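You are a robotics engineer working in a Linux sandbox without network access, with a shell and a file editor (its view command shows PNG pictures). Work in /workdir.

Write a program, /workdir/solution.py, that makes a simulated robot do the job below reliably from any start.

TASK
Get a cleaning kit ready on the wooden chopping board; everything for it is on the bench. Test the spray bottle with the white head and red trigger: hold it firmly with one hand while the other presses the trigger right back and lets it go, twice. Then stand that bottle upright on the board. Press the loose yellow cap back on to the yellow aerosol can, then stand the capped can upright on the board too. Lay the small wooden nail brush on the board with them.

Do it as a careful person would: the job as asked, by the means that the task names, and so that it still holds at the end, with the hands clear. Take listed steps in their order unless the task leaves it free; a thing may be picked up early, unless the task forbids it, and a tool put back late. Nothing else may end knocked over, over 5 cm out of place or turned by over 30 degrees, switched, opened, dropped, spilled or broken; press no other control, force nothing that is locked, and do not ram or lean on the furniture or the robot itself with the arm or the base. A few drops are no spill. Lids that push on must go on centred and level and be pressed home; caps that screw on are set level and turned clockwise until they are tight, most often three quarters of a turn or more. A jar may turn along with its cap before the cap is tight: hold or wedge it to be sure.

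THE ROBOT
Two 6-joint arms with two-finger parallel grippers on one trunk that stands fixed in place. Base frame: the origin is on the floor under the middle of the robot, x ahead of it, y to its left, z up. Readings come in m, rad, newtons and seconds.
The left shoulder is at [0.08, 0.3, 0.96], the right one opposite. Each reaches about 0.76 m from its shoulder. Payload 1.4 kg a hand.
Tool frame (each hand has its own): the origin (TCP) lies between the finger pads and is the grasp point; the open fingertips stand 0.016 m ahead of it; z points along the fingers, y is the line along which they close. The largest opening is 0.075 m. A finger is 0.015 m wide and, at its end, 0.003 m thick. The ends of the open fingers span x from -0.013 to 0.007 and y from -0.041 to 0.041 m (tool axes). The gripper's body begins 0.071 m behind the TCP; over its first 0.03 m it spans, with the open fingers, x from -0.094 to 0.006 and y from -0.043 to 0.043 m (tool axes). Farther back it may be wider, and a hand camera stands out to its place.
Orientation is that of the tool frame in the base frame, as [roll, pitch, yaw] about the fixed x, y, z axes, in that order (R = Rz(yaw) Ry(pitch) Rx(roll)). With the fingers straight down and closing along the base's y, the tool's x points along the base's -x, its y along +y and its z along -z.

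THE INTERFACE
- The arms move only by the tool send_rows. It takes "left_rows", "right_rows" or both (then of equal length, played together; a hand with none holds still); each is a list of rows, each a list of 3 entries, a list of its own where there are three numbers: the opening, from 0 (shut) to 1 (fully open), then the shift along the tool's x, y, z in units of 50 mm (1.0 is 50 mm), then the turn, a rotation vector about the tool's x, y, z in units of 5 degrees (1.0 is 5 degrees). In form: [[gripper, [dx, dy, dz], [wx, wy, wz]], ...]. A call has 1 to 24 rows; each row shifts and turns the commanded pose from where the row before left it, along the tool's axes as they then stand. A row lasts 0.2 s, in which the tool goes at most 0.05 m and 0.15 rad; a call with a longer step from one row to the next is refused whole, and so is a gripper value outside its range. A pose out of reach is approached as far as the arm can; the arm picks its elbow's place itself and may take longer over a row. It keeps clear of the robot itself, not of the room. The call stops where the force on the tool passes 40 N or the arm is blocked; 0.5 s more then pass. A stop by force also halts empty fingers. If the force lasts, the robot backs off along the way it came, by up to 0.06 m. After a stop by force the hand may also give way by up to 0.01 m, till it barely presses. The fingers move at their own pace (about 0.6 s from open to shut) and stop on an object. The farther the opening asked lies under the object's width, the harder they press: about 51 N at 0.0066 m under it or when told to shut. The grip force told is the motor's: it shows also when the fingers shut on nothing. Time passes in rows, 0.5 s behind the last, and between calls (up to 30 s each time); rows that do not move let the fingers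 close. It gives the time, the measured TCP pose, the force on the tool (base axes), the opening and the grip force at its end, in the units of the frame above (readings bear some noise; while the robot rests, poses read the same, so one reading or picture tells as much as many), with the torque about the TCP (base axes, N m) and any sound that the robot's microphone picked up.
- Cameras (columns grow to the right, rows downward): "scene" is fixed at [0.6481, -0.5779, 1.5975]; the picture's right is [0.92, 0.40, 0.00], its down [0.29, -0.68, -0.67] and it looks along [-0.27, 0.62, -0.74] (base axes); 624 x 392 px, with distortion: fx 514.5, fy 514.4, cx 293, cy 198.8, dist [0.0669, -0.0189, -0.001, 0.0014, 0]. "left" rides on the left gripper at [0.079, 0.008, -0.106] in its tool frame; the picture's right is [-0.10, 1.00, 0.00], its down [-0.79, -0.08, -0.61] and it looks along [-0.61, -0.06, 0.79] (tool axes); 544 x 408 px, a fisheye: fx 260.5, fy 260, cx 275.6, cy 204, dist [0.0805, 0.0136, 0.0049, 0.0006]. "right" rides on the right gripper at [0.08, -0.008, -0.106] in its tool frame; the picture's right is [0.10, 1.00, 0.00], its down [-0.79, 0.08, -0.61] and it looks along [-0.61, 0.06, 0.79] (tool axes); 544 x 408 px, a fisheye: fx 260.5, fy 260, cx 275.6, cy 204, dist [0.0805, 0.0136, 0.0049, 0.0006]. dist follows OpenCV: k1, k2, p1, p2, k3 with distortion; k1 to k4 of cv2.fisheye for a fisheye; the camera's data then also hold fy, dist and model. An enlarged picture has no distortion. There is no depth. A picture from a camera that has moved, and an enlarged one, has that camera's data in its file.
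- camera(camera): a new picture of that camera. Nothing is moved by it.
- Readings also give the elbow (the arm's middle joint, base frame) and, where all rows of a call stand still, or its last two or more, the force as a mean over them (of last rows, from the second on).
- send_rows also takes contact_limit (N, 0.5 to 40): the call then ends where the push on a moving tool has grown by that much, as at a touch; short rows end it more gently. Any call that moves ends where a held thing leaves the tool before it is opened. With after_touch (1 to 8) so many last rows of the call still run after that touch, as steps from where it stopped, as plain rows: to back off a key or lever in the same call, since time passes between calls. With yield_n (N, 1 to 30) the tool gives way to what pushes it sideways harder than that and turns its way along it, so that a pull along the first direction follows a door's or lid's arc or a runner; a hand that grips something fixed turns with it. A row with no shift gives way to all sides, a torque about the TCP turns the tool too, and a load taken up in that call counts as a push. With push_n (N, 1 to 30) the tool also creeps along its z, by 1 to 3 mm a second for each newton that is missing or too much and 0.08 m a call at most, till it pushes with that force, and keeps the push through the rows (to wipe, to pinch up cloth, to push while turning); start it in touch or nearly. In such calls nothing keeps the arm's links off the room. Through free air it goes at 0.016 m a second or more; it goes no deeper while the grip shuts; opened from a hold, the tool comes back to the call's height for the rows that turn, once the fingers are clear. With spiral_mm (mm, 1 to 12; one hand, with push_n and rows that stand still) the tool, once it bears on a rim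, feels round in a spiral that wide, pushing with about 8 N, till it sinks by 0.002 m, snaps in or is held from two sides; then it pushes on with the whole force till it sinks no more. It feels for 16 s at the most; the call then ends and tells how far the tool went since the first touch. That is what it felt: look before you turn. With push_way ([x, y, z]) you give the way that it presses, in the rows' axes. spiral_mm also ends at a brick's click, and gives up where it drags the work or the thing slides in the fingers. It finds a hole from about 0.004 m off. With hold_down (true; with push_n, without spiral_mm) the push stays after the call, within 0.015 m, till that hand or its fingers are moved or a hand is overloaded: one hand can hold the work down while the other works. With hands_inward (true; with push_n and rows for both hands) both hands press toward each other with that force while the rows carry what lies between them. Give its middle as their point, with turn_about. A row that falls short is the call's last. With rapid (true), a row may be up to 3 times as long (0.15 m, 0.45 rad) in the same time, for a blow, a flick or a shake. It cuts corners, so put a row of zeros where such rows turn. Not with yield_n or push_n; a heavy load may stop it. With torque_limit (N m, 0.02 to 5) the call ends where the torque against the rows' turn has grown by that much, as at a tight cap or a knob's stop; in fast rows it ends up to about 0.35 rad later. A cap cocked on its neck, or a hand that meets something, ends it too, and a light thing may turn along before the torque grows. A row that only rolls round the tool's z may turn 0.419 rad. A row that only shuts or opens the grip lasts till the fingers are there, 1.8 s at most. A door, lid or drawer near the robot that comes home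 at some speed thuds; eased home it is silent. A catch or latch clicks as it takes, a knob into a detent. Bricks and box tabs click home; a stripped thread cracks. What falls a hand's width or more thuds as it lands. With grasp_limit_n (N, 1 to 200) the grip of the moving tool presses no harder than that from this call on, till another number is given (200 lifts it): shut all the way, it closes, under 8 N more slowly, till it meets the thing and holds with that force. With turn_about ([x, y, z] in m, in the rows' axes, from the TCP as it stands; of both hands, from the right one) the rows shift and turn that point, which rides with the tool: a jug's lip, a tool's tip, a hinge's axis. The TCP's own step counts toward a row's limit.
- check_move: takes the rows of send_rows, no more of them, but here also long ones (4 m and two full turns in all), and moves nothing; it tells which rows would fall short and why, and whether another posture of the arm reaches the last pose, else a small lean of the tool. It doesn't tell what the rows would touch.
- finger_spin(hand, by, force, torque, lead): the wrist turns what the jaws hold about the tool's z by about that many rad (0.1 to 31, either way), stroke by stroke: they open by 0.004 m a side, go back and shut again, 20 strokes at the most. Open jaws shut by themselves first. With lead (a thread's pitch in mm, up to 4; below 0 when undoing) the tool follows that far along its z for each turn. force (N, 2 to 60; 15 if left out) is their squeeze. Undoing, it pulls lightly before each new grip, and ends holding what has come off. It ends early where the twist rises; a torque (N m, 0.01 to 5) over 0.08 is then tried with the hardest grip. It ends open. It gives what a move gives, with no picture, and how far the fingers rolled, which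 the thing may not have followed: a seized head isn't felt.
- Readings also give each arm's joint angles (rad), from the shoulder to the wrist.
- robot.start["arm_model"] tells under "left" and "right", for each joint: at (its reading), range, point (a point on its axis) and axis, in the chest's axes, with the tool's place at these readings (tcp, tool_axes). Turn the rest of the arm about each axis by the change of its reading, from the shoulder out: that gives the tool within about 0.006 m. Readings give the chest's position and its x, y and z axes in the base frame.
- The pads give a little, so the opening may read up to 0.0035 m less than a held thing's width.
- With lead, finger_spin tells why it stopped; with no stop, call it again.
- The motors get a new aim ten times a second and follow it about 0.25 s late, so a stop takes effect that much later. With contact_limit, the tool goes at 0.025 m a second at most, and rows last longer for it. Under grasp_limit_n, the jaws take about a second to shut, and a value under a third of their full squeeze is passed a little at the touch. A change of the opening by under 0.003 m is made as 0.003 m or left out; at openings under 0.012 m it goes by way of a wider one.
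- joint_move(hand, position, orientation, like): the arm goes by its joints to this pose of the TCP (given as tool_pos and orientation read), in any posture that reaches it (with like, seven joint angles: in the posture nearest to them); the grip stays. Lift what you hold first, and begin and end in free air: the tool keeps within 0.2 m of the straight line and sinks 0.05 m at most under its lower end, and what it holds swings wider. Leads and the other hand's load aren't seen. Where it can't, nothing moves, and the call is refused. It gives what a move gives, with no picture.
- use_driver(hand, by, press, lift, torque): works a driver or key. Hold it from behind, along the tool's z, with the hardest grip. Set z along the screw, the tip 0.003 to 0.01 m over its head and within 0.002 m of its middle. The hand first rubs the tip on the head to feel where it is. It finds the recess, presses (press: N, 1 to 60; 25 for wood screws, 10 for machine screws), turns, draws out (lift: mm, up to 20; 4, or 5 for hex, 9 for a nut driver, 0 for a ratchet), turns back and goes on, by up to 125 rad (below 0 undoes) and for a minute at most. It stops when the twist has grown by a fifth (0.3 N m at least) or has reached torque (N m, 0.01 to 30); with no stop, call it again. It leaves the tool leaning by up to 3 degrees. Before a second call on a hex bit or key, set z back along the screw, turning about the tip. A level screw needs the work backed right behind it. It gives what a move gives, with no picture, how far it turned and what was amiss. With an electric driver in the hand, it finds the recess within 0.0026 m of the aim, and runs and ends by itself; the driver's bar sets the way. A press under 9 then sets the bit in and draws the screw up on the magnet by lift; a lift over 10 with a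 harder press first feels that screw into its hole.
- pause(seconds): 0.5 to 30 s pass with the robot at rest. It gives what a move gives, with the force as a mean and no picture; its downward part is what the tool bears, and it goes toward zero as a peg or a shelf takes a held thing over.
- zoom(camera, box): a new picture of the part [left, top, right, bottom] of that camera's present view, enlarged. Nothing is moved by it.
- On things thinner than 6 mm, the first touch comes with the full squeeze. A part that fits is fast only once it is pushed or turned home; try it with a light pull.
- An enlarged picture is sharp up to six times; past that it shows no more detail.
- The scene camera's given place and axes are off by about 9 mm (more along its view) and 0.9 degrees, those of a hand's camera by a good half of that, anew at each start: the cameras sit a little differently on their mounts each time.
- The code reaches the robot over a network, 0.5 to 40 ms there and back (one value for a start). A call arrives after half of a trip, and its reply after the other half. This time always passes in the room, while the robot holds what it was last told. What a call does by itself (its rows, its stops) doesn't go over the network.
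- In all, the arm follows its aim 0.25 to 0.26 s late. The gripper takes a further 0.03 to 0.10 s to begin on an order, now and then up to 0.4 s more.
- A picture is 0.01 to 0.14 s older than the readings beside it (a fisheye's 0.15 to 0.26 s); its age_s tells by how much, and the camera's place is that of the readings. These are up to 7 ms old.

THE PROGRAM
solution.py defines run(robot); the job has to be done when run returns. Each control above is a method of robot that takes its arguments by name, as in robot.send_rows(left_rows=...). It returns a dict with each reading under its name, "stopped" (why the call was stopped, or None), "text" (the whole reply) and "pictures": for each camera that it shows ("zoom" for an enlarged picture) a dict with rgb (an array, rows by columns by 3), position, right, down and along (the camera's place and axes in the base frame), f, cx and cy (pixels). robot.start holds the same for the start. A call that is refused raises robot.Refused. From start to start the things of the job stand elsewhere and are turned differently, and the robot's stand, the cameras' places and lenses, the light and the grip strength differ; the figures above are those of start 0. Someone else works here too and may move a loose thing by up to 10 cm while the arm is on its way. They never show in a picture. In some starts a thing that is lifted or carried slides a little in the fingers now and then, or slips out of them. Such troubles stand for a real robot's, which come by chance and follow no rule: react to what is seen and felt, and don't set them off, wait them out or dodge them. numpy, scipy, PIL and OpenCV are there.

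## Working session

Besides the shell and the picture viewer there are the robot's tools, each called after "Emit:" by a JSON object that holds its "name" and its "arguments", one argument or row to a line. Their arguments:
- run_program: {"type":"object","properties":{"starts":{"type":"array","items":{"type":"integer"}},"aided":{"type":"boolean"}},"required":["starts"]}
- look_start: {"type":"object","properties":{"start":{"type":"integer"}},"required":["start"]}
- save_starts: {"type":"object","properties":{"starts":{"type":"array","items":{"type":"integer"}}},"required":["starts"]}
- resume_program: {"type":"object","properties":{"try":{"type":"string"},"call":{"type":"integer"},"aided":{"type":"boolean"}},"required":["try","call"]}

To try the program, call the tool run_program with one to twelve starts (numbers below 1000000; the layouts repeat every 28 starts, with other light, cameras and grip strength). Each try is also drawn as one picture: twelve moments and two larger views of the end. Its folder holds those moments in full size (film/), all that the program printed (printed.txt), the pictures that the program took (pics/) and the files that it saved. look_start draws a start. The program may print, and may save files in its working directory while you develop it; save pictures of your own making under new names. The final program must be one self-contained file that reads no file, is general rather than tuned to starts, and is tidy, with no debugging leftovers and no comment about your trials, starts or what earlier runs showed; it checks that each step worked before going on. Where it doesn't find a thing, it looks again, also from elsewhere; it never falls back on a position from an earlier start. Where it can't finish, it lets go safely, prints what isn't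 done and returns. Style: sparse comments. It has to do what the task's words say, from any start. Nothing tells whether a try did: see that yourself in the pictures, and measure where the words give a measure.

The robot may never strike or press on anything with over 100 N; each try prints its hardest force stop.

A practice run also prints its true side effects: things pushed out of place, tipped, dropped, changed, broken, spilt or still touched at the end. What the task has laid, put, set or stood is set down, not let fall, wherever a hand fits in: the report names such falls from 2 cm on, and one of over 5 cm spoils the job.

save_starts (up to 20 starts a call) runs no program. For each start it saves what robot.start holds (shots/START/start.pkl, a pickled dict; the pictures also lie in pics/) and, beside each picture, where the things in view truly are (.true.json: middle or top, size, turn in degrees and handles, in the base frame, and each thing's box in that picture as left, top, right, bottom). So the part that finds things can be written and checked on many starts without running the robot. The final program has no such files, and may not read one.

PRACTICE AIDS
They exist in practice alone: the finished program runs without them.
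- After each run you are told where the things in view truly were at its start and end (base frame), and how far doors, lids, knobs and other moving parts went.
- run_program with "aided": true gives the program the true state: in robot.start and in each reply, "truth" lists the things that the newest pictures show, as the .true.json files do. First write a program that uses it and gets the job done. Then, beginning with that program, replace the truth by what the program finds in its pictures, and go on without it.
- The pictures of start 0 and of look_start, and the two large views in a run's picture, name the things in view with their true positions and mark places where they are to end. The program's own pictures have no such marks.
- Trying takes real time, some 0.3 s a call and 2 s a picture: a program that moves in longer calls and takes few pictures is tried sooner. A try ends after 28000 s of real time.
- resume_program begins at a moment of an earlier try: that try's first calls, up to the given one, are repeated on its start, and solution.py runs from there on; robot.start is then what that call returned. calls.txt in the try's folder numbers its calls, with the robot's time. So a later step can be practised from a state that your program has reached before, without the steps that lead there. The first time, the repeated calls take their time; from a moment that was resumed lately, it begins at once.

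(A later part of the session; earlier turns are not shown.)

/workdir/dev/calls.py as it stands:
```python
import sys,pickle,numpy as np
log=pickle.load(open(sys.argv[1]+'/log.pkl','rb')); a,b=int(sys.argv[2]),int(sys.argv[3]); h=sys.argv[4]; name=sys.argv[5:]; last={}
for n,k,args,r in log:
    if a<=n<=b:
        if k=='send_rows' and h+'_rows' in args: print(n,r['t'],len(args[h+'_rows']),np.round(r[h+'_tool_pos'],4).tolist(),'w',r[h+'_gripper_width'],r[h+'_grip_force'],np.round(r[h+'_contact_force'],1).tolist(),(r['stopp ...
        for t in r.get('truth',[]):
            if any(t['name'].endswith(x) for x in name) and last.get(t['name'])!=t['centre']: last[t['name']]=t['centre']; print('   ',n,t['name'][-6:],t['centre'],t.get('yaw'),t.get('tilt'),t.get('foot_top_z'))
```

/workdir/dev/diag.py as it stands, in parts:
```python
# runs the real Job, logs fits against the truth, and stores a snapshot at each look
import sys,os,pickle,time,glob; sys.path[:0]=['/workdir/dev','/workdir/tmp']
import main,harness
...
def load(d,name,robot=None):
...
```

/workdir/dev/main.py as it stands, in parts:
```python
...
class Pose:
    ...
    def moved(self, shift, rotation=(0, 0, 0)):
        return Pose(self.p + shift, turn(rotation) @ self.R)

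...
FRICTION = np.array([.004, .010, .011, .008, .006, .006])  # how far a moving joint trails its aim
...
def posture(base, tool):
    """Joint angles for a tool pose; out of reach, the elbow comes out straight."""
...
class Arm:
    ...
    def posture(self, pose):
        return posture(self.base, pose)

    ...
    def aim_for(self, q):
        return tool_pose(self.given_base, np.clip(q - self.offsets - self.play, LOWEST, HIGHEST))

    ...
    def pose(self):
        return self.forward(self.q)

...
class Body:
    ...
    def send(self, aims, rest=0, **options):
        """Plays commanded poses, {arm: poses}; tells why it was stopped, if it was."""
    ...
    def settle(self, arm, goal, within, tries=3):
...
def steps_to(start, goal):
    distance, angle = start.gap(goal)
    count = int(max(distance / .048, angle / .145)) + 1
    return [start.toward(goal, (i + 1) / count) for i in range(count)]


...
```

View /workdir/tmp/m0.png

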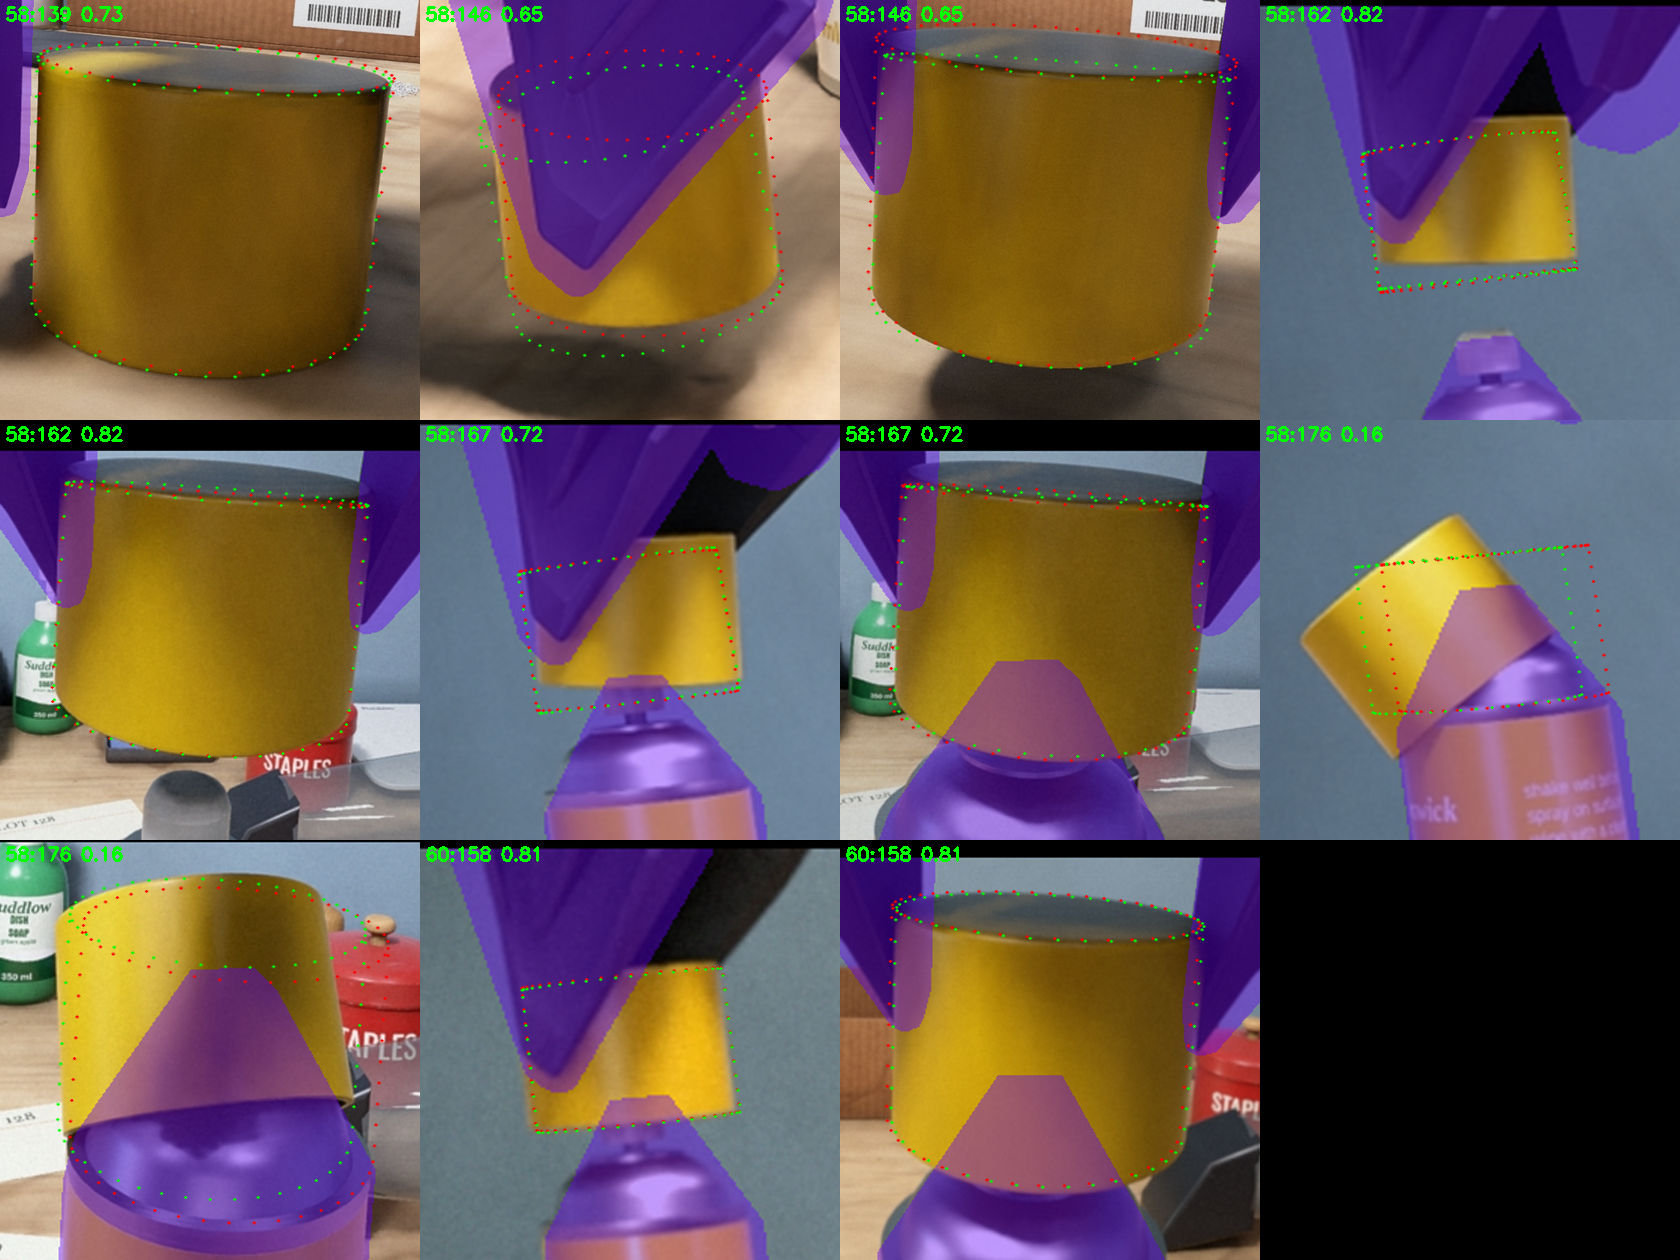

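```bash
cd /workdir && for a in "58 163 176" "66 165 178" "68 162 175" "67 162 190" "60 154 167" "64 168 181"; do set -- $a; echo "--- $1"; python dev/calls.py runs/018_start$1 $2 $3 right cap "polish can"; done
```

```text
--- 58
163 164.4 5 [0.4291, -0.4332, 1.1169] w 0.0553 9.2 [2.5, -1.5, 3.6] 
    163 sh can [0.431, -0.432, 0.967] 116.0 0 [0.858, 1.077]
    163 an cap [0.426, -0.433, 1.109] -124.0 6 [1.085, 1.132]
168 166.7 7 [0.429, -0.4319, 1.0934] w 0.0553 9.5 [1.5, 0.8, 0.2] 
    168 an cap [0.427, -0.431, 1.085] -123.0 8 [1.061, 1.11]
169 167.8 3 [0.4287, -0.431, 1.0921] w 0.0553 9.5 [-1.0, 0.8, 3.1] 
170 168.9 3 [0.4291, -0.432, 1.0932] w 0.0553 9.6 [-5.3, 1.8, -3.4] 
171 170.9 4 [0.4291, -0.4319, 1.0933] w 0.075 0.0 [0.1, 0.2, 0.4] 
    171 an cap [0.448, -0.431, 1.079] -120.0 32 [1.041, 1.117]
172 173.0 8 [0.3753, -0.414, 1.1496] w 0.075 0.0 [0.7, 0.8, -1.7] 
--- 66
165 170.7 1 [0.4395, -0.5167, 1.1244] w 0.0556 14.9 [-2.3, 1.5, -2.2] 
    165 sh can [0.441, -0.514, 0.973] -53.0 0 [0.863, 1.083]
    165 an cap [0.436, -0.515, 1.114] -126.0 7 [1.091, 1.138]
170 173.2 7 [0.4391, -0.5166, 1.1021] w 0.0556 13.8 [3.8, -0.8, 2.8] 
    170 an cap [0.438, -0.513, 1.092] -126.0 10 [1.066, 1.117]
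171 174.3 3 [0.438, -0.5164, 1.1007] w 0.0556 13.9 [-0.3, 1.4, 1.6] 
    171 an cap [0.437, -0.513, 1.091] -126.0 10 [1.066, 1.117]
172 175.5 3 [0.4387, -0.5167, 1.102] w 0.0556 13.9 [-3.5, 3.1, -2.6] 
    172 an cap [0.437, -0.513, 1.092] -126.0 10 [1.066, 1.117]
173 177.9 4 [0.4394, -0.5157, 1.1022] w 0.0748 0.1 [-0.6, -0.5, -0.8] 
    173 an cap [0.455, -0.523, 1.084] -119.0 29 [1.053, 1.116]
174 180.0 8 [0.3886, -0.4886, 1.1547] w 0.0748 0.1 [-0.1, 1.8, -2.2] 
--- 68
162 163.6 1 [0.4607, -0.3623, 1.1234] w 0.0554 14.6 [-6.5, 1.0, -5.9] 
    162 sh can [0.461, -0.361, 0.973] 42.0 0 [0.863, 1.083]
    162 an cap [0.458, -0.363, 1.116] -115.0 6 [1.093, 1.14]
167 166.1 8 [0.4567, -0.3616, 1.0973] w 0.0554 14.7 [3.2, -0.4, 2.1] 
    167 an cap [0.455, -0.361, 1.09] -115.0 7 [1.065, 1.114]
168 167.2 3 [0.4551, -0.3606, 1.0937] w 0.0554 14.6 [1.7, -0.2, 4.1] 
    168 an cap [0.453, -0.361, 1.087] -115.0 7 [1.063, 1.112]
169 168.4 3 [0.4554, -0.3611, 1.0947] w 0.0554 15.0 [0.7, 1.0, 0.6] 
170 169.9 4 [0.4554, -0.3613, 1.0948] w 0.075 0.0 [2.5, -0.2, 2.2] 
    170 an cap [0.445, -0.361, 1.084] -114.0 30 [1.048, 1.12]
171 172.0 8 [0.4001, -0.3547, 1.1508] w 0.075 0.1 [0.7, 1.0, -2.3] 
--- 67
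162 170.9 1 [0.4388, -0.5029, 1.1164] w 0.0563 13.1 [5.2, -3.3, 4.7] 
    162 sh can [0.44, -0.503, 0.968] -166.0 0 [0.858, 1.077]
    162 an cap [0.437, -0.504, 1.108] -121.0 5 [1.086, 1.13]
167 173.4 7 [0.4379, -0.5021, 1.0928] w 0.0563 13.8 [3.1, -0.8, 2.4] 
    167 an cap [0.436, -0.502, 1.085] -121.0 5 [1.062, 1.108]
168 174.5 3 [0.4357, -0.5002, 1.0884] w 0.0563 13.1 [-3.5, 1.8, 0.1] 
    168 an cap [0.434, -0.501, 1.082] -121.0 6 [1.058, 1.105]
169 175.7 3 [0.4365, -0.5007, 1.0894] w 0.0563 13.4 [4.8, -2.8, 3.2] 
170 177.6 4 [0.4367, -0.5005, 1.0893] w 0.0749 0.0 [0.0, -0.5, -0.5] 
    170 an cap [0.435, -0.501, 1.081] -121.0 5 [1.059, 1.104]
171 179.8 8 [0.3891, -0.4751, 1.1486] w 0.0749 0.1 [0.5, 0.9, -1.7] 
176 182.1 4 [0.3877, -0.4742, 1.15] w 0.0 44.8 [-0.6, -0.3, -2.6] 
177 183.4 4 [0.4305, -0.4965, 1.1402] w 0.0 44.5 [0.8, -1.1, 1.9] 
178 184.8 4 [0.4309, -0.4967, 1.1232] w 0.0 44.8 [4.7, -2.1, 3.9] 
179 186.1 4 [0.4311, -0.4977, 1.1181] w 0.0 44.1 [5.0, -2.1, 5.6] 
    179 an cap [0.436, -0.502, 1.081] -121.0 4 [1.059, 1.104]
180 187.3 3 [0.4306, -0.4976, 1.1177] w 0.0 44.8 [0.6, -0.2, 2.4] 
    180 an cap [0.435, -0.502, 1.081] -121.0 5 [1.059, 1.104]
181 188.2 2 [0.4297, -0.4969, 1.1169] w 0.0 44.8 [2.3, -1.1, 7.9] 
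    181 an cap [0.435, -0.501, 1.082] -121.0 6 [1.058, 1.105]
182 189.2 2 [0.4299, -0.4969, 1.1162] w 0.0 44.7 [3.2, -1.3, 10.9] 
    182 an cap [0.435, -0.502, 1.081] -121.0 5 [1.059, 1.104]
183 190.1 2 [0.4275, -0.4968, 1.1156] w 0.0 44.0 [-3.0, 1.0, 7.2] 
    183 an cap [0.434, -0.501, 1.082] -121.0 8 [1.057, 1.106]
184 191.1 2 [0.4194, -0.4934, 1.1131] w 0.0 44.4 [-2.5, 1.3, 14.6] 
    184 sh can [0.441, -0.503, 0.968] -166.0 0 [0.858, 1.077]
    184 an cap [0.429, -0.5, 1.081] -120.0 24 [1.049, 1.113]
185 192.8 6 [0.427, -0.4977, 1.1182] w 0.0 44.6 [-6.6, 3.4, -6.0] 
    185 an cap [0.428, -0.501, 1.081] -120.0 17 [1.051, 1.11]
186 194.8 7 [0.4183, -0.4904, 1.175] w 0.0 44.5 [-4.4, 2.5, -6.9] 
    186 sh can [0.44, -0.503, 0.968] -166.0 0 [0.858, 1.077]
    186 an cap [0.424, -0.502, 1.079] -119.0 27 [1.044, 1.113]
187 197.1 4 [0.4183, -0.4903, 1.1751] w 0.0749 0.1 [-0.5, -0.3, 0.1] 
188 198.9 4 [0.4184, -0.4902, 1.1751] w 0.0 41.5 [-0.8, 0.2, 0.6] 
189 200.2 4 [0.4301, -0.4973, 1.1372] w 0.0 41.4 [3.9, -2.3, 5.0] 
190 201.6 4 [0.4315, -0.4967, 1.1229] w 0.0 41.1 [7.4, -4.3, 7.3] 
--- 60
154 158.2 5 [0.4872, -0.3655, 1.1276] w 0.0551 14.1 [8.1, -0.9, 5.8] 
    154 sh can [0.486, -0.36, 0.966] -143.0 0 [0.856, 1.075]
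    154 an cap [0.486, -0.362, 1.104] -108.0 1 [1.084, 1.124]
    156 an cap [0.485, -0.361, 1.104] -108.0 0 [1.084, 1.124]
    157 an cap [0.485, -0.362, 1.104] -108.0 0 [1.084, 1.124]
159 160.6 7 [0.4859, -0.3635, 1.1049] w 0.0551 14.2 [2.9, -1.8, 4.4] 
    159 sh can [0.485, -0.362, 0.966] -143.0 0 [0.856, 1.075]
    159 an cap [0.484, -0.362, 1.081] -109.0 1 [1.061, 1.102]
160 161.7 3 [0.485, -0.3641, 1.1029] w 0.0551 14.1 [-5.3, -0.5, -0.2] 
161 162.8 3 [0.4854, -0.3643, 1.1047] w 0.0551 14.1 [1.6, -0.8, 2.3] 
    161 an cap [0.484, -0.362, 1.082] -109.0 1 [1.061, 1.102]
162 164.3 4 [0.4853, -0.3648, 1.1045] w 0.0751 0.0 [-2.0, 0.0, -2.3] 
    162 an cap [0.485, -0.362, 1.081] -108.0 0 [1.061, 1.101]
163 166.4 8 [0.436, -0.3585, 1.1663] w 0.0751 0.0 [-0.3, 0.5, -3.8] 
--- 64
168 181.0 1 [0.518, -0.3534, 1.117] w 0.0561 11.1 [-6.2, 0.6, -6.1] 
    168 sh can [0.518, -0.353, 0.973] 130.0 0 [0.864, 1.083]
    168 an cap [0.516, -0.353, 1.114] -103.0 2 [1.093, 1.135]
173 183.6 8 [0.5176, -0.3523, 1.0929] w 0.0561 11.1 [5.0, -1.1, 4.7] 
    173 an cap [0.515, -0.354, 1.089] -103.0 2 [1.068, 1.11]
174 184.8 3 [0.5155, -0.3526, 1.0899] w 0.0561 11.3 [-5.6, 0.0, -1.8] 
    174 an cap [0.513, -0.353, 1.087] -104.0 2 [1.066, 1.109]
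175 186.0 3 [0.5168, -0.3531, 1.091] w 0.0561 11.4 [5.9, 0.0, 5.4] 
    175 an cap [0.514, -0.354, 1.087] -104.0 3 [1.066, 1.109]
176 187.5 4 [0.5159, -0.3524, 1.0901] w 0.0749 0.1 [-2.6, 0.0, -1.4] 
    176 an cap [0.516, -0.354, 1.087] -104.0 0 [1.067, 1.107]
177 189.7 8 [0.4611, -0.3464, 1.147] w 0.0749 0.1 [0.7, 1.2, -2.9] 
```

```bash
cd /workdir && cat > tmp/rock.py <<'E'
import sys,pickle,numpy as np
for s in sys.argv[1:]:
    log=pickle.load(open(f'runs/018_start{s}/log.pkl','rb')); last=None; print('---',s)
    for n,k,a,r in log:
        if 55<n<185 and k in('camera','zoom'):
            T={t['name']:t for t in r.get('truth',[])}
            if 'wood polish button' in T and 'wood polish can' in T:
                c=(T['wood polish button']['centre'],T['wood polish can']['centre'],T['wood polish can']['yaw'],T['wood polish can'].get('tilt'))
                if c!=last: print(n,r.get('t'),*c)
                last=c
E
python tmp/rock.py 60 62 69 64 58 | head -120
```

```text
--- 60
56 None [0.485, -0.365, 1.108] [0.486, -0.363, 0.989] -144.0 1
63 None [0.486, -0.36, 1.084] [0.486, -0.36, 0.966] -143.0 0
164 None [0.485, -0.362, 1.084] [0.485, -0.362, 0.966] -143.0 0
--- 62
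56 None [0.469, -0.298, 1.113] [0.468, -0.297, 0.995] -31.0 1
59 None [0.495, -0.396, 1.101] [0.495, -0.394, 0.982] -44.0 1
67 None [0.5, -0.391, 1.082] [0.5, -0.392, 0.964] -44.0 1
168 None [0.499, -0.391, 1.082] [0.499, -0.391, 0.963] -45.0 0
--- 69
56 None [0.543, -0.353, 1.101] [0.545, -0.352, 0.983] 57.0 1
63 None [0.55, -0.351, 1.089] [0.549, -0.352, 0.971] 56.0 1
184 None [0.548, -0.352, 1.089] [0.548, -0.352, 0.971] 57.0 0
--- 64
57 None [0.558, -0.064, 1.106] [0.556, -0.067, 0.988] 161.0 2
61 None [0.503, -0.153, 1.149] [0.502, -0.154, 1.03] 146.0 1
65 None [0.547, -0.267, 1.159] [0.546, -0.267, 1.041] 148.0 1
69 None [0.514, -0.355, 1.112] [0.515, -0.353, 0.994] 130.0 1
77 None [0.517, -0.353, 1.092] [0.518, -0.353, 0.973] 130.0 0
178 None [0.518, -0.353, 1.092] [0.518, -0.353, 0.973] 130.0 0
--- 58
56 None [0.401, -0.327, 1.111] [0.398, -0.326, 0.993] 134.0 2
59 None [0.427, -0.435, 1.104] [0.427, -0.434, 0.985] 116.0 1
67 None [0.431, -0.432, 1.086] [0.431, -0.432, 0.967] 116.0 0
```

```bash
cd /workdir && cat > solution.py <<'E'
import sys; sys.path.insert(0,'/workdir/dev')
from diag import *
@harness.wrap
def run(r):
    r.n=153; J=load('/workdir/runs/018_start60','s0153.pkl',r)['J']; b=J.body; a=J.right; home=a.pose; rng=np.random.default_rng(1)
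    def res(goal): return round(float(np.linalg.norm((a.pose@a.grasp).p-(goal@a.grasp).p)*1e3),1)
    for mode in ('old','fine','dither','dither2'):
        rng=np.random.default_rng(1); print(mode)
        for i in range(10):
            goal=home.moved(rng.uniform(-.003,.003,3)); wanted=a.posture(goal); out=[res(goal)]; bias=np.zeros(6)
            for k in range(8 if mode[0]!='d' else 3):
                error=wanted-a.q
                if mode=='old': b.settle(a,goal,.0001,1)
                elif mode=='fine':
                    big=np.abs(error)>np.array([.001,.001,.001,.002,.002,.004])
                    take=np.sign(error)*np.maximum(.6*FRICTION-np.sign(error)*a.lead,0)
                    b.send({a:steps_to(a.command,a.aim_for(a.aimed+(error+take)*big))})
                else:
                    if k: bias+=error
                    rep=2 if mode=='dither' else 1
                    amp=np.linspace(1.5 if rep==2 else 2.5,.3,22//rep)*(-1)**np.arange(22//rep)
                    b.send({a:[a.aim_for(wanted+bias+x*FRICTION) for x in [*np.repeat(amp,rep),0]]})
                out.append(res(goal))
                if i<2 and mode=='fine': print('     ',((wanted-a.q)*1e3).round(1),(a.lead*1e3).round(1))
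            print('  ',out,(bias*1e3).round(1) if bias.any() else '')
E
```

```text
(no output)
```

Emit:
{"name": "resume_program", "arguments": {
  "try": "018_start60",
  "call": 153
}}

```text
start 60: the program ran to its end; ended at 581 s after 220 calls; force stops 0; side effects: polish can/cap is still touched; picture: runs/019_start60/film.png
truly, at the start (base frame, m): citrus spray bottle middle [0.579, -0.135, 0.956], turned 0.0 degrees; citrus spray trigger middle [0.563, -0.135, 1.054], turned to -0.0 degrees (shut 0.0, open 19.0); board top [0.551, 0.115, 0.878], turned -90.0 degrees; wood polish can middle [0.478, -0.104, 0.966], turned -109.0 degrees; nail brush middle [0.534, 0.395, 0.873], turned 6.0 degrees; can cap middle [0.493, -0.215, 0.876], turned -90.0 degrees; wooden board middle [0.551, 0.115, 0.867], turned -90.0 degrees; bench left drawer middle [0.612, 0.341, 0.731], slid to 0.0 (shut 0.0, open 0.32); wood polish button middle [0.478, -0.104, 1.084], slid to -0.0 (shut 0.0, open 0.003); wooden spoon middle [0.566, -0.535, 0.864], turned -90.0 degrees; spray head middle [0.591, -0.135, 0.986], turned 0.0 degrees; bench middle drawer middle [0.616, -0.109, 0.731], slid to 0.0 (shut 0.0, open 0.32); lot card middle [0.76, -0.368, 0.856], turned -101.0 degrees; bench right drawer middle [0.62, -0.559, 0.731], slid to 0.0 (shut 0.0, open 0.32); dinner plate middle [0.79, 0.217, 0.869], turned -90.0 degrees
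truly, at the end (base frame, m): citrus spray bottle middle [0.575, 0.091, 0.978], turned 33.0 degrees; citrus spray trigger middle [0.561, 0.082, 1.076], turned to -0.0 degrees (shut 0.0, open 19.0); board top [0.551, 0.115, 0.878], turned -90.0 degrees; wood polish can middle [0.486, -0.36, 0.966], turned -143.0 degrees; nail brush middle [0.534, 0.395, 0.873], turned 6.0 degrees; can cap middle [0.486, -0.364, 1.136], turned -110.0 degrees; wood polish button middle [0.486, -0.36, 1.084], slid to -0.0 (shut 0.0, open 0.003); spray head middle [0.584, 0.097, 1.008], turned 33.0 degrees; wooden spoon middle [0.566, -0.535, 0.864], turned -90.0 degrees; wooden board middle [0.551, 0.115, 0.867], turned -90.0 degrees; lot card middle [0.76, -0.368, 0.856], turned -101.0 degrees
truly, parts that move: citrus spray trigger turns from 0 (shut) to 19 (open) degrees: -0 at the start, -0 to 19 on the way, -0 at the end; bench left drawer slides from 0 (shut) to 320 (open) mm: 0 at the start, 0 to 0 on the way, 0 at the end; wood polish button slides from 0 (shut) to 3 (open) mm: -0 at the start, -0 to -0 on the way, -0 at the end; bench middle drawer slides from 0 (shut) to 320 (open) mm: 0 at the start, 0 to 0 on the way, 0 at the end; bench right drawer slides from 0 (shut) to 320 (open) mm: 0 at the start, 0 to 0 on the way, 0 at the end; spray starch button slides from 0 (shut) to 3 (open) mm: -0 at the start, -0 to -0 on the way, -0 at the end
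2.6 -12.5   3.9  -5.1   2.7]
   [6.2, 3.3, 2.2, 2.3] [ 2.7  2.2 -3.  -1.3 -0.   3.2]
   [7.6, 2.8, 1.0, 5.3] [ 0.7  0.1 -7.9 -4.2  1.2 -1.2]
real 752
```

```bash
cd /workdir && cat runs/019_start60/out.txt
```

```text
old
   [3.4, 1.0, 0.1, 0.1, 0.9, 7.1, 3.4, 5.4, 4.8] 
   [7.2, 4.6, 4.9, 8.1, 0.6, 1.5, 2.2, 1.9, 1.2] 
   [2.0, 1.7, 1.7, 4.1, 1.2, 2.6, 3.6, 2.0, 2.8] 
   [5.7, 2.8, 1.0, 2.4, 1.9, 2.5, 1.0, 1.4, 2.0] 
   [1.1, 2.4, 2.9, 0.9, 0.7, 0.5, 0.6, 3.0, 1.4] 
   [3.5, 2.2, 2.4, 0.7, 0.8, 2.2, 0.6, 0.3, 0.3] 
   [2.8, 0.4, 0.4, 0.3, 1.9, 3.7, 4.0, 1.0, 1.2] 
   [2.2, 2.4, 2.3, 4.7, 3.7, 1.9, 1.0, 2.7, 2.9] 
   [7.6, 1.6, 0.6, 1.4, 3.3, 4.0, 2.5, 1.5, 1.1] 
   [5.6, 3.5, 0.7, 2.8, 5.0, 1.4, 4.4, 0.8, 1.8] 
fine
      [ 2.1 -0.5  2.  -2.6  3.4  0.5] [  4.5 -11.3   8.6  -7.4  -0.2   4.1]
      [-1.8  0.8 -3.3  2.5 -2.2 -0.8] [ 2.7 -9.9  5.3 -4.9  1.4  2.8]
      [ 1.7 -0.2 13.5 -8.2  0.7 -2.4] [ -0.7 -11.    6.9  -3.4  -2.9   1.2]
      [-0.8 -0.9 10.1 -6.1  1.4 -4.3] [  1.6 -11.7  17.  -10.9  -2.2  -0.7]
      [-0.5 -2.1  1.  -1.   2.5  4.3] [  1.9 -12.9  17.9 -12.   -1.1   0.7]
      [ 0.   1.8 -7.3  2.6 -4.2 -1. ] [  2.4 -11.1   9.7  -8.3  -0.6   2.6]
      [ 0.8 -3.   8.6 -5.6 -0.7 -0.4] [ 3.2  3.   2.  -0.8 -4.3  3.2]
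      [-2.5 -3.7  4.1  1.4  4.6 -0.5] [-0.1 -9.7 10.7 -3.4  1.   3.1]
   [8.4, 1.6, 1.3, 3.5, 2.3, 0.9, 1.7, 1.1, 1.4] 
      [-2.2  0.8  5.5  0.8 -1.   2. ] [-4.6  6.8 -1.1  5.6  2.6 -1.6]
      [-0.7 -1.   0.6 -4.6  1.1  1.4] [-5.3  5.   7.2  0.1  4.7 -2.2]
      [-0.7 -1.7  1.2 -2.5  1.2  1.4] [-5.3 -7.7  7.8 -7.3  4.8 -2.2]
      [-0.7 -1.   0.5 -1.6  1.2  1.4] [-5.3 -8.7  8.3 -8.9  4.8 -2.2]
      [-0.7 -1.   0.5 -1.6  1.2  1.4] [-5.3 -8.7  8.3 -8.9  4.8 -2.2]
      [-0.7 -1.   0.5 -1.6  1.2  1.4] [-5.3 -8.7  8.3 -8.9  4.8 -2.2]
      [-0.7 -1.   0.5 -1.6  1.2  1.4] [-5.3 -8.7  8.3 -8.9  4.8 -2.2]
      [-0.7 -1.   0.5 -1.6  1.2  1.4] [-5.3 -8.7  8.3 -8.9  4.8 -2.2]
   [4.4, 2.5, 1.2, 0.6, 0.4, 0.4, 0.4, 0.4, 0.4] 
   [1.4, 4.3, 2.5, 1.8, 3.7, 2.4, 2.9, 2.9, 3.4] 
   [6.0, 2.2, 0.7, 4.1, 1.0, 1.1, 1.5, 2.6, 1.5] 
   [2.8, 2.9, 5.0, 2.0, 0.9, 0.9, 1.7, 1.6, 0.6] 
   [4.1, 2.1, 2.0, 2.7, 4.5, 1.1, 0.8, 1.8, 0.9] 
   [2.7, 0.4, 2.2, 0.3, 0.5, 1.5, 1.6, 1.1, 0.4] 
   [1.9, 1.2, 0.5, 0.5, 1.4, 1.4, 1.7, 2.4, 2.9] 
   [6.5, 1.5, 2.4, 3.6, 2.0, 2.2, 1.4, 2.2, 1.2] 
   [5.8, 2.4, 2.7, 1.9, 2.6, 2.9, 2.5, 4.0, 0.9] 
dither
   [7.6, 2.0, 1.9, 1.0] [ 0.9 -9.6  9.6 -7.1 -1.1  0.7]
   [4.5, 2.5, 1.1, 3.0] [-0.8 -7.   4.4 -4.4  0.6  2.6]
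   [2.4, 1.2, 1.6, 1.7] [ 2.9 -3.7  7.2 -6.5 -0.9  2.6]
   [4.8, 2.2, 1.5, 2.9] [ 1.4  4.3 -4.2 -5.1  1.3  1.2]
   [0.8, 3.5, 1.0, 2.0] [-0.4 -0.9 -5.9 -1.4  4.   0.7]
   [4.5, 1.1, 1.3, 0.7] [-0.3 -4.8  3.2 -3.4  2.7 -2.4]
   [2.2, 1.9, 1.2, 2.5] [ 3.5 -0.8 -1.6 -5.6 -1.4  3.9]
   [3.3, 2.2, 3.2, 4.6] [ 1.9 -6.  -7.7  1.7 -1.2  2.4]
   [8.6, 4.8, 6.5, 6.2] [ 1.9 -0.3  7.5 -5.2 -2.4  2.7]
   [10.0, 2.7, 1.8, 0.4] [ 4.4 -2.5  3.6 -4.1 -3.3  1.6]
dither2
   [7.0, 3.7, 1.2, 0.5] [ 4.4 -1.6 -4.6 -1.8 -4.1  4.5]
   [5.5, 2.7, 3.8, 1.9] [  1.3   2.7 -20.9   6.1   2.5   2.6]
   [2.3, 2.5, 2.2, 1.3] [ 4.7  0.3 -3.3 -7.  -2.7  3. ]
   [6.1, 4.8, 2.1, 0.6] [  6.1   4.  -12.4   1.4  -4.8   5.2]
   [2.2, 5.1, 2.5, 1.5] [ 5.  -3.1  0.3 -6.3 -1.9  4.5]
   [4.7, 3.5, 3.2, 1.0] [ 2.1  1.5  1.  -6.5  0.3  2.1]
   [2.1, 2.4, 2.7, 2.8] [ 2.6 -1.2 -7.5 -0.3 -1.4  3.9]
   [2.4, 1.5, 2.0, 1.4] [  2.1   2.6 -12.5   3.9  -5.1   2.7]
   [6.2, 3.3, 2.2, 2.3] [ 2.7  2.2 -3.  -1.3 -0.   3.2]
   [7.6, 2.8, 1.0, 5.3] [ 0.7  0.1 -7.9 -4.2  1.2 -1.2]
real 752
```

```bash
cd /workdir && for s in 59 61 62 63 64 65 69; do echo "--- $s"; grep -B3 -A2 -E "Trying|GAVE|thud" runs/018_start$s/out.txt | cut -c1-190; done; grep -h "!!" runs/018*/out.txt | sed 's/.*\[//' | sort | uniq -c
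```

```text
--- 59
== test the spray bottle 33 29.6
      search nail brush (0.14, 0.55) True [-0.004 -0.015 -0.001] e[-2 -16 -4] y-3
  37 go<take<make_way<test_bottle:  (can 0.63/527 tle 0.61/518 cap 0.81/103 ush 0.28/74 ard 0.81/273)
Trying again: the nail brush has moved.
  43 look_for_missing<recover: | NAIL BRUSH s0.74 n147 d2.6 m14 e[0 -2 -3] y1  (can 0.62/489 tle 0.59/543 cap 0.59/29 ard 0.83/322)
      search nail brush (0.14, 0.55) True [-0.002 -0.01  -0.001] e[-2 -12 -4] y-6
--
  230 go<take<put_on_board:  (can 0.73/520 tle 0.57/230 ush 0.69/121 ard 0.85/317)
      search nail brush (0.14,) False  e[-79 -34 -4] y-8
  235 take<put_on_board: | NAIL BRUSH s0.07 n127 dinf m0 e[-79 -34 -4] y-8  (can 0.68/449 tle 0.66/322 ard 0.86/284)
Trying again: the nail brush isn't seen well.
      search nail brush (0.14,) True [0.084 0.033 0.001] e[5 -2 -3] y0
  241 look_for_missing<recover: | NAIL BRUSH s0.06 n126 d4.2 m90 e[5 -2 -3] y0  (can 0.67/576 tle 0.69/361 ard 0.87/294)
--- 61
   !! 98 ['heard: click']
== stand the bottle on the board 102 117.0
  107 put_on_board: | BOARD s0.85 n252 d1.6 m1 e[2 -0 -1] y-0  (can 0.54/154 cap 0.64/83 ush 0.38/22)
Trying again: no hand can get at the nail brush.
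  112 put_on_board: | BOARD s0.86 n251 d1.6 m0 e[2 -0 -1] y-0  (can 0.55/157 cap 0.64/83 ush 0.37/20)
Trying again: no hand can get at the nail brush.
  117 put_on_board: | BOARD s0.86 n251 d1.6 m0 e[2 -0 -0] y-0  (can 0.53/158 cap 0.65/83 ush 0.35/20)
Trying again: no hand can get at the nail brush.
  122 put_on_board: | BOARD s0.87 n251 d1.6 m0 e[2 -0 -0] y-0  (can 0.55/154 cap 0.62/83 ush 0.36/23)
Trying again: no hand can get at the nail brush.
  127 put_on_board: | BOARD s0.87 n251 d1.6 m0 e[2 -0 -0] y-0  (can 0.54/157 cap 0.64/84 ush 0.38/20)
Trying again: no hand can get at the nail brush.
  132 put_on_board: | BOARD s0.85 n251 d1.6 m0 e[2 -0 -0] y-0  (can 0.55/156 cap 0.63/83 ush 0.29/21)
Trying again: no hand can get at the nail brush.
  137 put_on_board: | BOARD s0.86 n250 d1.6 m0 e[2 -0 -0] y-0  (can 0.53/154 cap 0.64/84 ush 0.40/20)
Trying again: no hand can get at the nail brush.
  142 put_on_board: | BOARD s0.86 n251 d1.6 m0 e[2 -0 -0] y-0  (can 0.52/158 cap 0.65/83 ush 0.28/24)
GAVE UP no hand can get at the nail brush
real 391
--- 62
--- 63
== test the spray bottle 33 29.8
      search nail brush (0.14, 0.55) True [-0.022  0.019  0.001] e[-22 19 -2] y-66
  37 go<take<make_way<test_bottle:  (can 0.64/533 tle 0.59/538 cap 0.83/84 ush 0.08/74 ard 0.83/274)
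Trying again: the nail brush has moved.
      search nail brush (0.14,) False  e[-22 19 -2] y-66
  43 look_for_missing<recover: | NAIL BRUSH s0.03 n144 dinf m0 e[-22 19 -2] y-66  (can 0.60/224 tle 0.63/565 cap 0.00/0 ard 0.83/321)
--- 64
== test the spray bottle 33 30.2
      search nail brush (0.14, 0.55) True [ 0.001 -0.006 -0.002] e[1 -7 -7] y-16
  37 go<take<make_way<test_bottle:  (can 0.63/466 tle 0.59/380 cap 0.83/150 ush 0.26/76 ard 0.81/258)
Trying again: the nail brush has moved.
      search nail brush (0.14,) True [-0.002  0.005  0.002] e[-1 -1 -5] y1
  43 look_for_missing<recover: | NAIL BRUSH s0.38 n147 d3.8 m6 e[-1 -1 -5] y1  (can 0.60/475 tle 0.67/304 cap 0.00/0 ard 0.81/311)
--- 65
  204 put_on_board: | BOARD s0.90 n169 d2.6 m1 e[-2 3 1] y-0  (tle 0.69/309 ush 0.70/38)
  208 go<set_down<put_on_board: | CAN* s0.62 n183 d2.1 m2 e[0 2 -2] tilt 2/2  (tle 0.66/538 ush 0.69/38 ard 0.85/222)
  212 go<set_down<put_on_board: | CAN* s0.68 n267 d1.8 m1 e[1 2 -1] tilt 2/2  (tle 0.72/524 ush 0.73/48 ard 0.82/187)
Trying again: the right arm didn't get where it was sent.
      search spray bottle (0.14, 0.55) True [-0.004  0.036 -0.001] e[2 0 -2] y1
  217 put_on_board: | BOARD s0.47 n231 d1.7 m2 e[1 -37 0] y0  (tle 0.12/349 ush 0.77/77)
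Trying again: the spray bottle has moved.
  221 put_on_board: | BOARD s0.48 n226 d1.7 m1 e[1 -36 -0] y0  (tle 0.70/355 ush 0.77/77)
Trying again: the right arm didn't get where it was sent.
      search board (0.14,) True [ 0.002  0.055 -0.002] e[-0 1 -2] y-0
  226 put_on_board: | BOARD s0.36 n170 d3.0 m55 e[-0 1 -2] y-0  (tle 0.71/391 ush 0.30/37)
Trying again: the board has moved.
  231 put_on_board: | BOARD s0.88 n172 d1.8 m2 e[-1 2 -1] y-0  (tle 0.66/450 ush 0.28/54)
Trying again: the right arm didn't get where it was sent.
      search spray bottle (0.14, 0.55) True [-0.015  0.052  0.   ] e[1 2 -2] y3
      search nail brush (0.14, 0.55) False  e[-0 -36 -1] y-12
  236 put_on_board: | BOARD s0.54 n182 d1.9 m16 e[-1 -30 -1] y1  (tle 0.04/323 ush 0.14/101)
Trying again: the spray bottle has moved.
      search nail brush (0.14, 0.55) False  e[-0 -36 -1] y-12
  240 put_on_board: | BOARD s0.54 n188 d1.9 m2 e[-2 -29 -2] y0  (tle 0.57/306 ush 0.17/103)
Trying again: the right arm didn't get where it was sent.
  245 put_on_board: | BOARD s0.44 n179 d1.9 m5 e[-4 -41 -2] y0  (tle 0.55/335 ush 0.32/104)
GAVE UP the right arm didn't get where it was sent
real 634
--- 69
  73 take<test_bottle: | SPRAY BOTTLE s0.73 n583 d1.6 m1 e[2 2 -3] y0  (can 0.58/212 cap 0.77/132 ush 0.00/0 ard 0.69/86)
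  75 take<test_bottle: | SPRAY BOTTLE s0.59 n203 d1.6 m1 e[3 1 -3] y1  (can 0.33/11 cap 0.44/19 ush 0.00/0 ard 0.00/0)
  81 take<test_bottle: | SPRAY BOTTLE* s0.47 n513 d1.7 m18 e[6 2 -3] y0 tilt 11/14  (can 0.50/62 cap 0.62/45 ush 0.00/0 ard 0.63/66)
Trying again: the spray bottle has moved.
  91 take<test_bottle: | SPRAY BOTTLE s0.70 n573 d1.6 m9 e[3 1 -3] y0  (can 0.59/208 cap 0.77/133 ush 0.00/0 ard 0.70/88)
  93 take<test_bottle: | SPRAY BOTTLE s0.57 n197 d1.7 m1 e[3 1 -3] y1  (can 0.38/48 cap 0.36/24 ush 0.00/0 ard 0.00/0)
      1 "right hand out of reach, approached as far as the arm can: row 1 (row 1: the arm can't take that pose from this posture; short by 0.0 m and 0.052 rad)"]
     24 'heard: click']
      7 'heard: snap']
```

```bash
cd /workdir && sed -n '/stand the bottle/,$p' runs/018_start65/out.txt | cut -c1-190 | head -60; python dev/calls.py runs/018_start65 1 250 none "wooden board" brush
```

```text
== stand the bottle on the board 103 114.4
  107 put_on_board: | BOARD s0.91 n212 d2.3 m3 e[-2 3 1] y0  (can 0.55/181 cap 0.76/84 ush 0.67/79)
  111 set_down<put_on_board: | SPRAY BOTTLE* s0.72 n458 d1.5 m5 e[1 2 -2] y-0 tilt 1/1  (can 0.46/73 cap 0.73/82 ush 0.69/36 ard 0.85/159)
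  119 set_down<put_on_board: | SPRAY BOTTLE s0.72 n577 d1.4 m1 e[0 2 -1] y-0  (can 0.21/5 cap 0.26/6 ush 0.75/56 ard 0.85/191)
== press the cap on to the can 119 133.1
  123 go<take<seat_cap<cap_can:  (can 0.38/52 tle 0.68/317 cap 0.80/96 ush 0.00/0 ard 0.80/206)
  128 take<seat_cap<cap_can: | CAP s0.87 n167 d1.8 m1 e[-1 2 0]  (can 0.59/280 tle 0.68/549 ush 0.00/0 ard 0.83/212)
  131 take<seat_cap<cap_can: | CAP s0.76 n81 d1.6 m0 e[-1 1 0]  (can 0.56/76 tle 0.73/149 ush 0.00/0 ard 0.48/69)
  138 take<seat_cap<cap_can: | CAP* s0.83 n96 d1.5 m3 e[-0 1 -2] tilt 5/1  (can 0.58/131 tle 0.63/436 ush 0.00/0 ard 0.86/179)
  144 go<seat_cap<cap_can: | CAP* s0.83 n102 d1.5 m1 e[1 2 -3] tilt 4/0  (can 0.59/251 tle 0.68/414 ush 0.00/0 ard 0.84/131)
  149 go<seat_cap<cap_can: | CAP* s0.80 n99 d1.6 m1 e[3 2 -4] tilt 3/1  (can 0.61/382 tle 0.64/360 ush 0.00/0 ard 0.82/118)
  154 seat_cap<cap_can: | CAN s0.72 n400 d1.7 m1 e[1 3 -1] | CAP* s0.86 n120 d1.6 m1 e[4 3 -3] tilt 1/4  (tle 0.66/294 ush 0.00/0 ard 0.77/90)
  160 seat_cap<cap_can: | CAN s0.76 n349 d1.9 m0 e[1 3 -1] | CAP* s0.81 n81 d1.7 m2 e[3 4 -2] tilt 1/4  (tle 0.66/295 ush 0.00/0 ard 0.77/82)
  169 seat_cap<cap_can: | CAN s0.81 n270 d2.1 m1 e[0 3 -1] | CAP s0.86 n125 d2.2 m1 e[2 4 -1]  (tle 0.66/295 ush 0.00/0 ard 0.81/108)
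   !! 179 ['heard: snap']
   !! 182 ["right hand out of reach, approached as far as the arm can: row 1 (row 1: the arm can't take that pose from this posture; short by 0.0 m and 0.052 rad)"]
== stand the can on the board 182 185.3
  186 go<take<put_on_board:  (can 0.69/413 tle 0.69/295 ush 0.00/0 ard 0.76/79)
  190 take<put_on_board: | CAN s0.85 n456 d1.6 m2 e[2 3 -1]  (tle 0.69/295 ush 0.00/0 ard 0.71/62)
  194 take<put_on_board: | CAN s0.76 n108 d1.6 m1 e[0 3 -1]  (tle 0.00/0 ush 0.00/0 ard 0.00/0)
  200 take<put_on_board: | CAN* s0.74 n255 d2.1 m1 e[1 3 -1] tilt 1/1  (tle 0.70/295 ush 0.00/0 ard 0.73/62)
  204 put_on_board: | BOARD s0.90 n169 d2.6 m1 e[-2 3 1] y-0  (tle 0.69/309 ush 0.70/38)
  208 go<set_down<put_on_board: | CAN* s0.62 n183 d2.1 m2 e[0 2 -2] tilt 2/2  (tle 0.66/538 ush 0.69/38 ard 0.85/222)
  212 go<set_down<put_on_board: | CAN* s0.68 n267 d1.8 m1 e[1 2 -1] tilt 2/2  (tle 0.72/524 ush 0.73/48 ard 0.82/187)
Trying again: the right arm didn't get where it was sent.
      search spray bottle (0.14, 0.55) True [-0.004  0.036 -0.001] e[2 0 -2] y1
  217 put_on_board: | BOARD s0.47 n231 d1.7 m2 e[1 -37 0] y0  (tle 0.12/349 ush 0.77/77)
Trying again: the spray bottle has moved.
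  221 put_on_board: | BOARD s0.48 n226 d1.7 m1 e[1 -36 -0] y0  (tle 0.70/355 ush 0.77/77)
Trying again: the right arm didn't get where it was sent.
      search board (0.14,) True [ 0.002  0.055 -0.002] e[-0 1 -2] y-0
  226 put_on_board: | BOARD s0.36 n170 d3.0 m55 e[-0 1 -2] y-0  (tle 0.71/391 ush 0.30/37)
Trying again: the board has moved.
  231 put_on_board: | BOARD s0.88 n172 d1.8 m2 e[-1 2 -1] y-0  (tle 0.66/450 ush 0.28/54)
Trying again: the right arm didn't get where it was sent.
      search spray bottle (0.14, 0.55) True [-0.015  0.052  0.   ] e[1 2 -2] y3
      search nail brush (0.14, 0.55) False  e[-0 -36 -1] y-12
  236 put_on_board: | BOARD s0.54 n182 d1.9 m16 e[-1 -30 -1] y1  (tle 0.04/323 ush 0.14/101)
Trying again: the spray bottle has moved.
      search nail brush (0.14, 0.55) False  e[-0 -36 -1] y-12
  240 put_on_board: | BOARD s0.54 n188 d1.9 m2 e[-2 -29 -2] y0  (tle 0.57/306 ush 0.17/103)
Trying again: the right arm didn't get where it was sent.
  245 put_on_board: | BOARD s0.44 n179 d1.9 m5 e[-4 -41 -2] y0  (tle 0.55/335 ush 0.32/104)
GAVE UP the right arm didn't get where it was sent
real 634
    1  brush [0.447, 0.278, 0.88] 165.0 0 [0.863, 0.897]
    1  board [0.524, 0.069, 0.874] -85.0 0 [0.863, 0.885]
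    213  board [0.519, 0.109, 0.874] -90.0 0 [0.863, 0.885]
    222  brush [0.447, 0.28, 0.88] 168.0 0 [0.863, 0.897]
    222  board [0.522, 0.127, 0.874] -87.0 0 [0.863, 0.885]
    232  brush [0.448, 0.314, 0.88] 176.0 0 [0.863, 0.897]
    232  board [0.506, 0.161, 0.874] -95.0 0 [0.863, 0.885]
    241  brush [0.449, 0.33, 0.88] 173.0 0 [0.863, 0.897]
    241  board [0.503, 0.174, 0.874] -97.0 0 [0.863, 0.885]
    246  board [0.503, 0.175, 0.874] -97.0 0 [0.863, 0.885]
```

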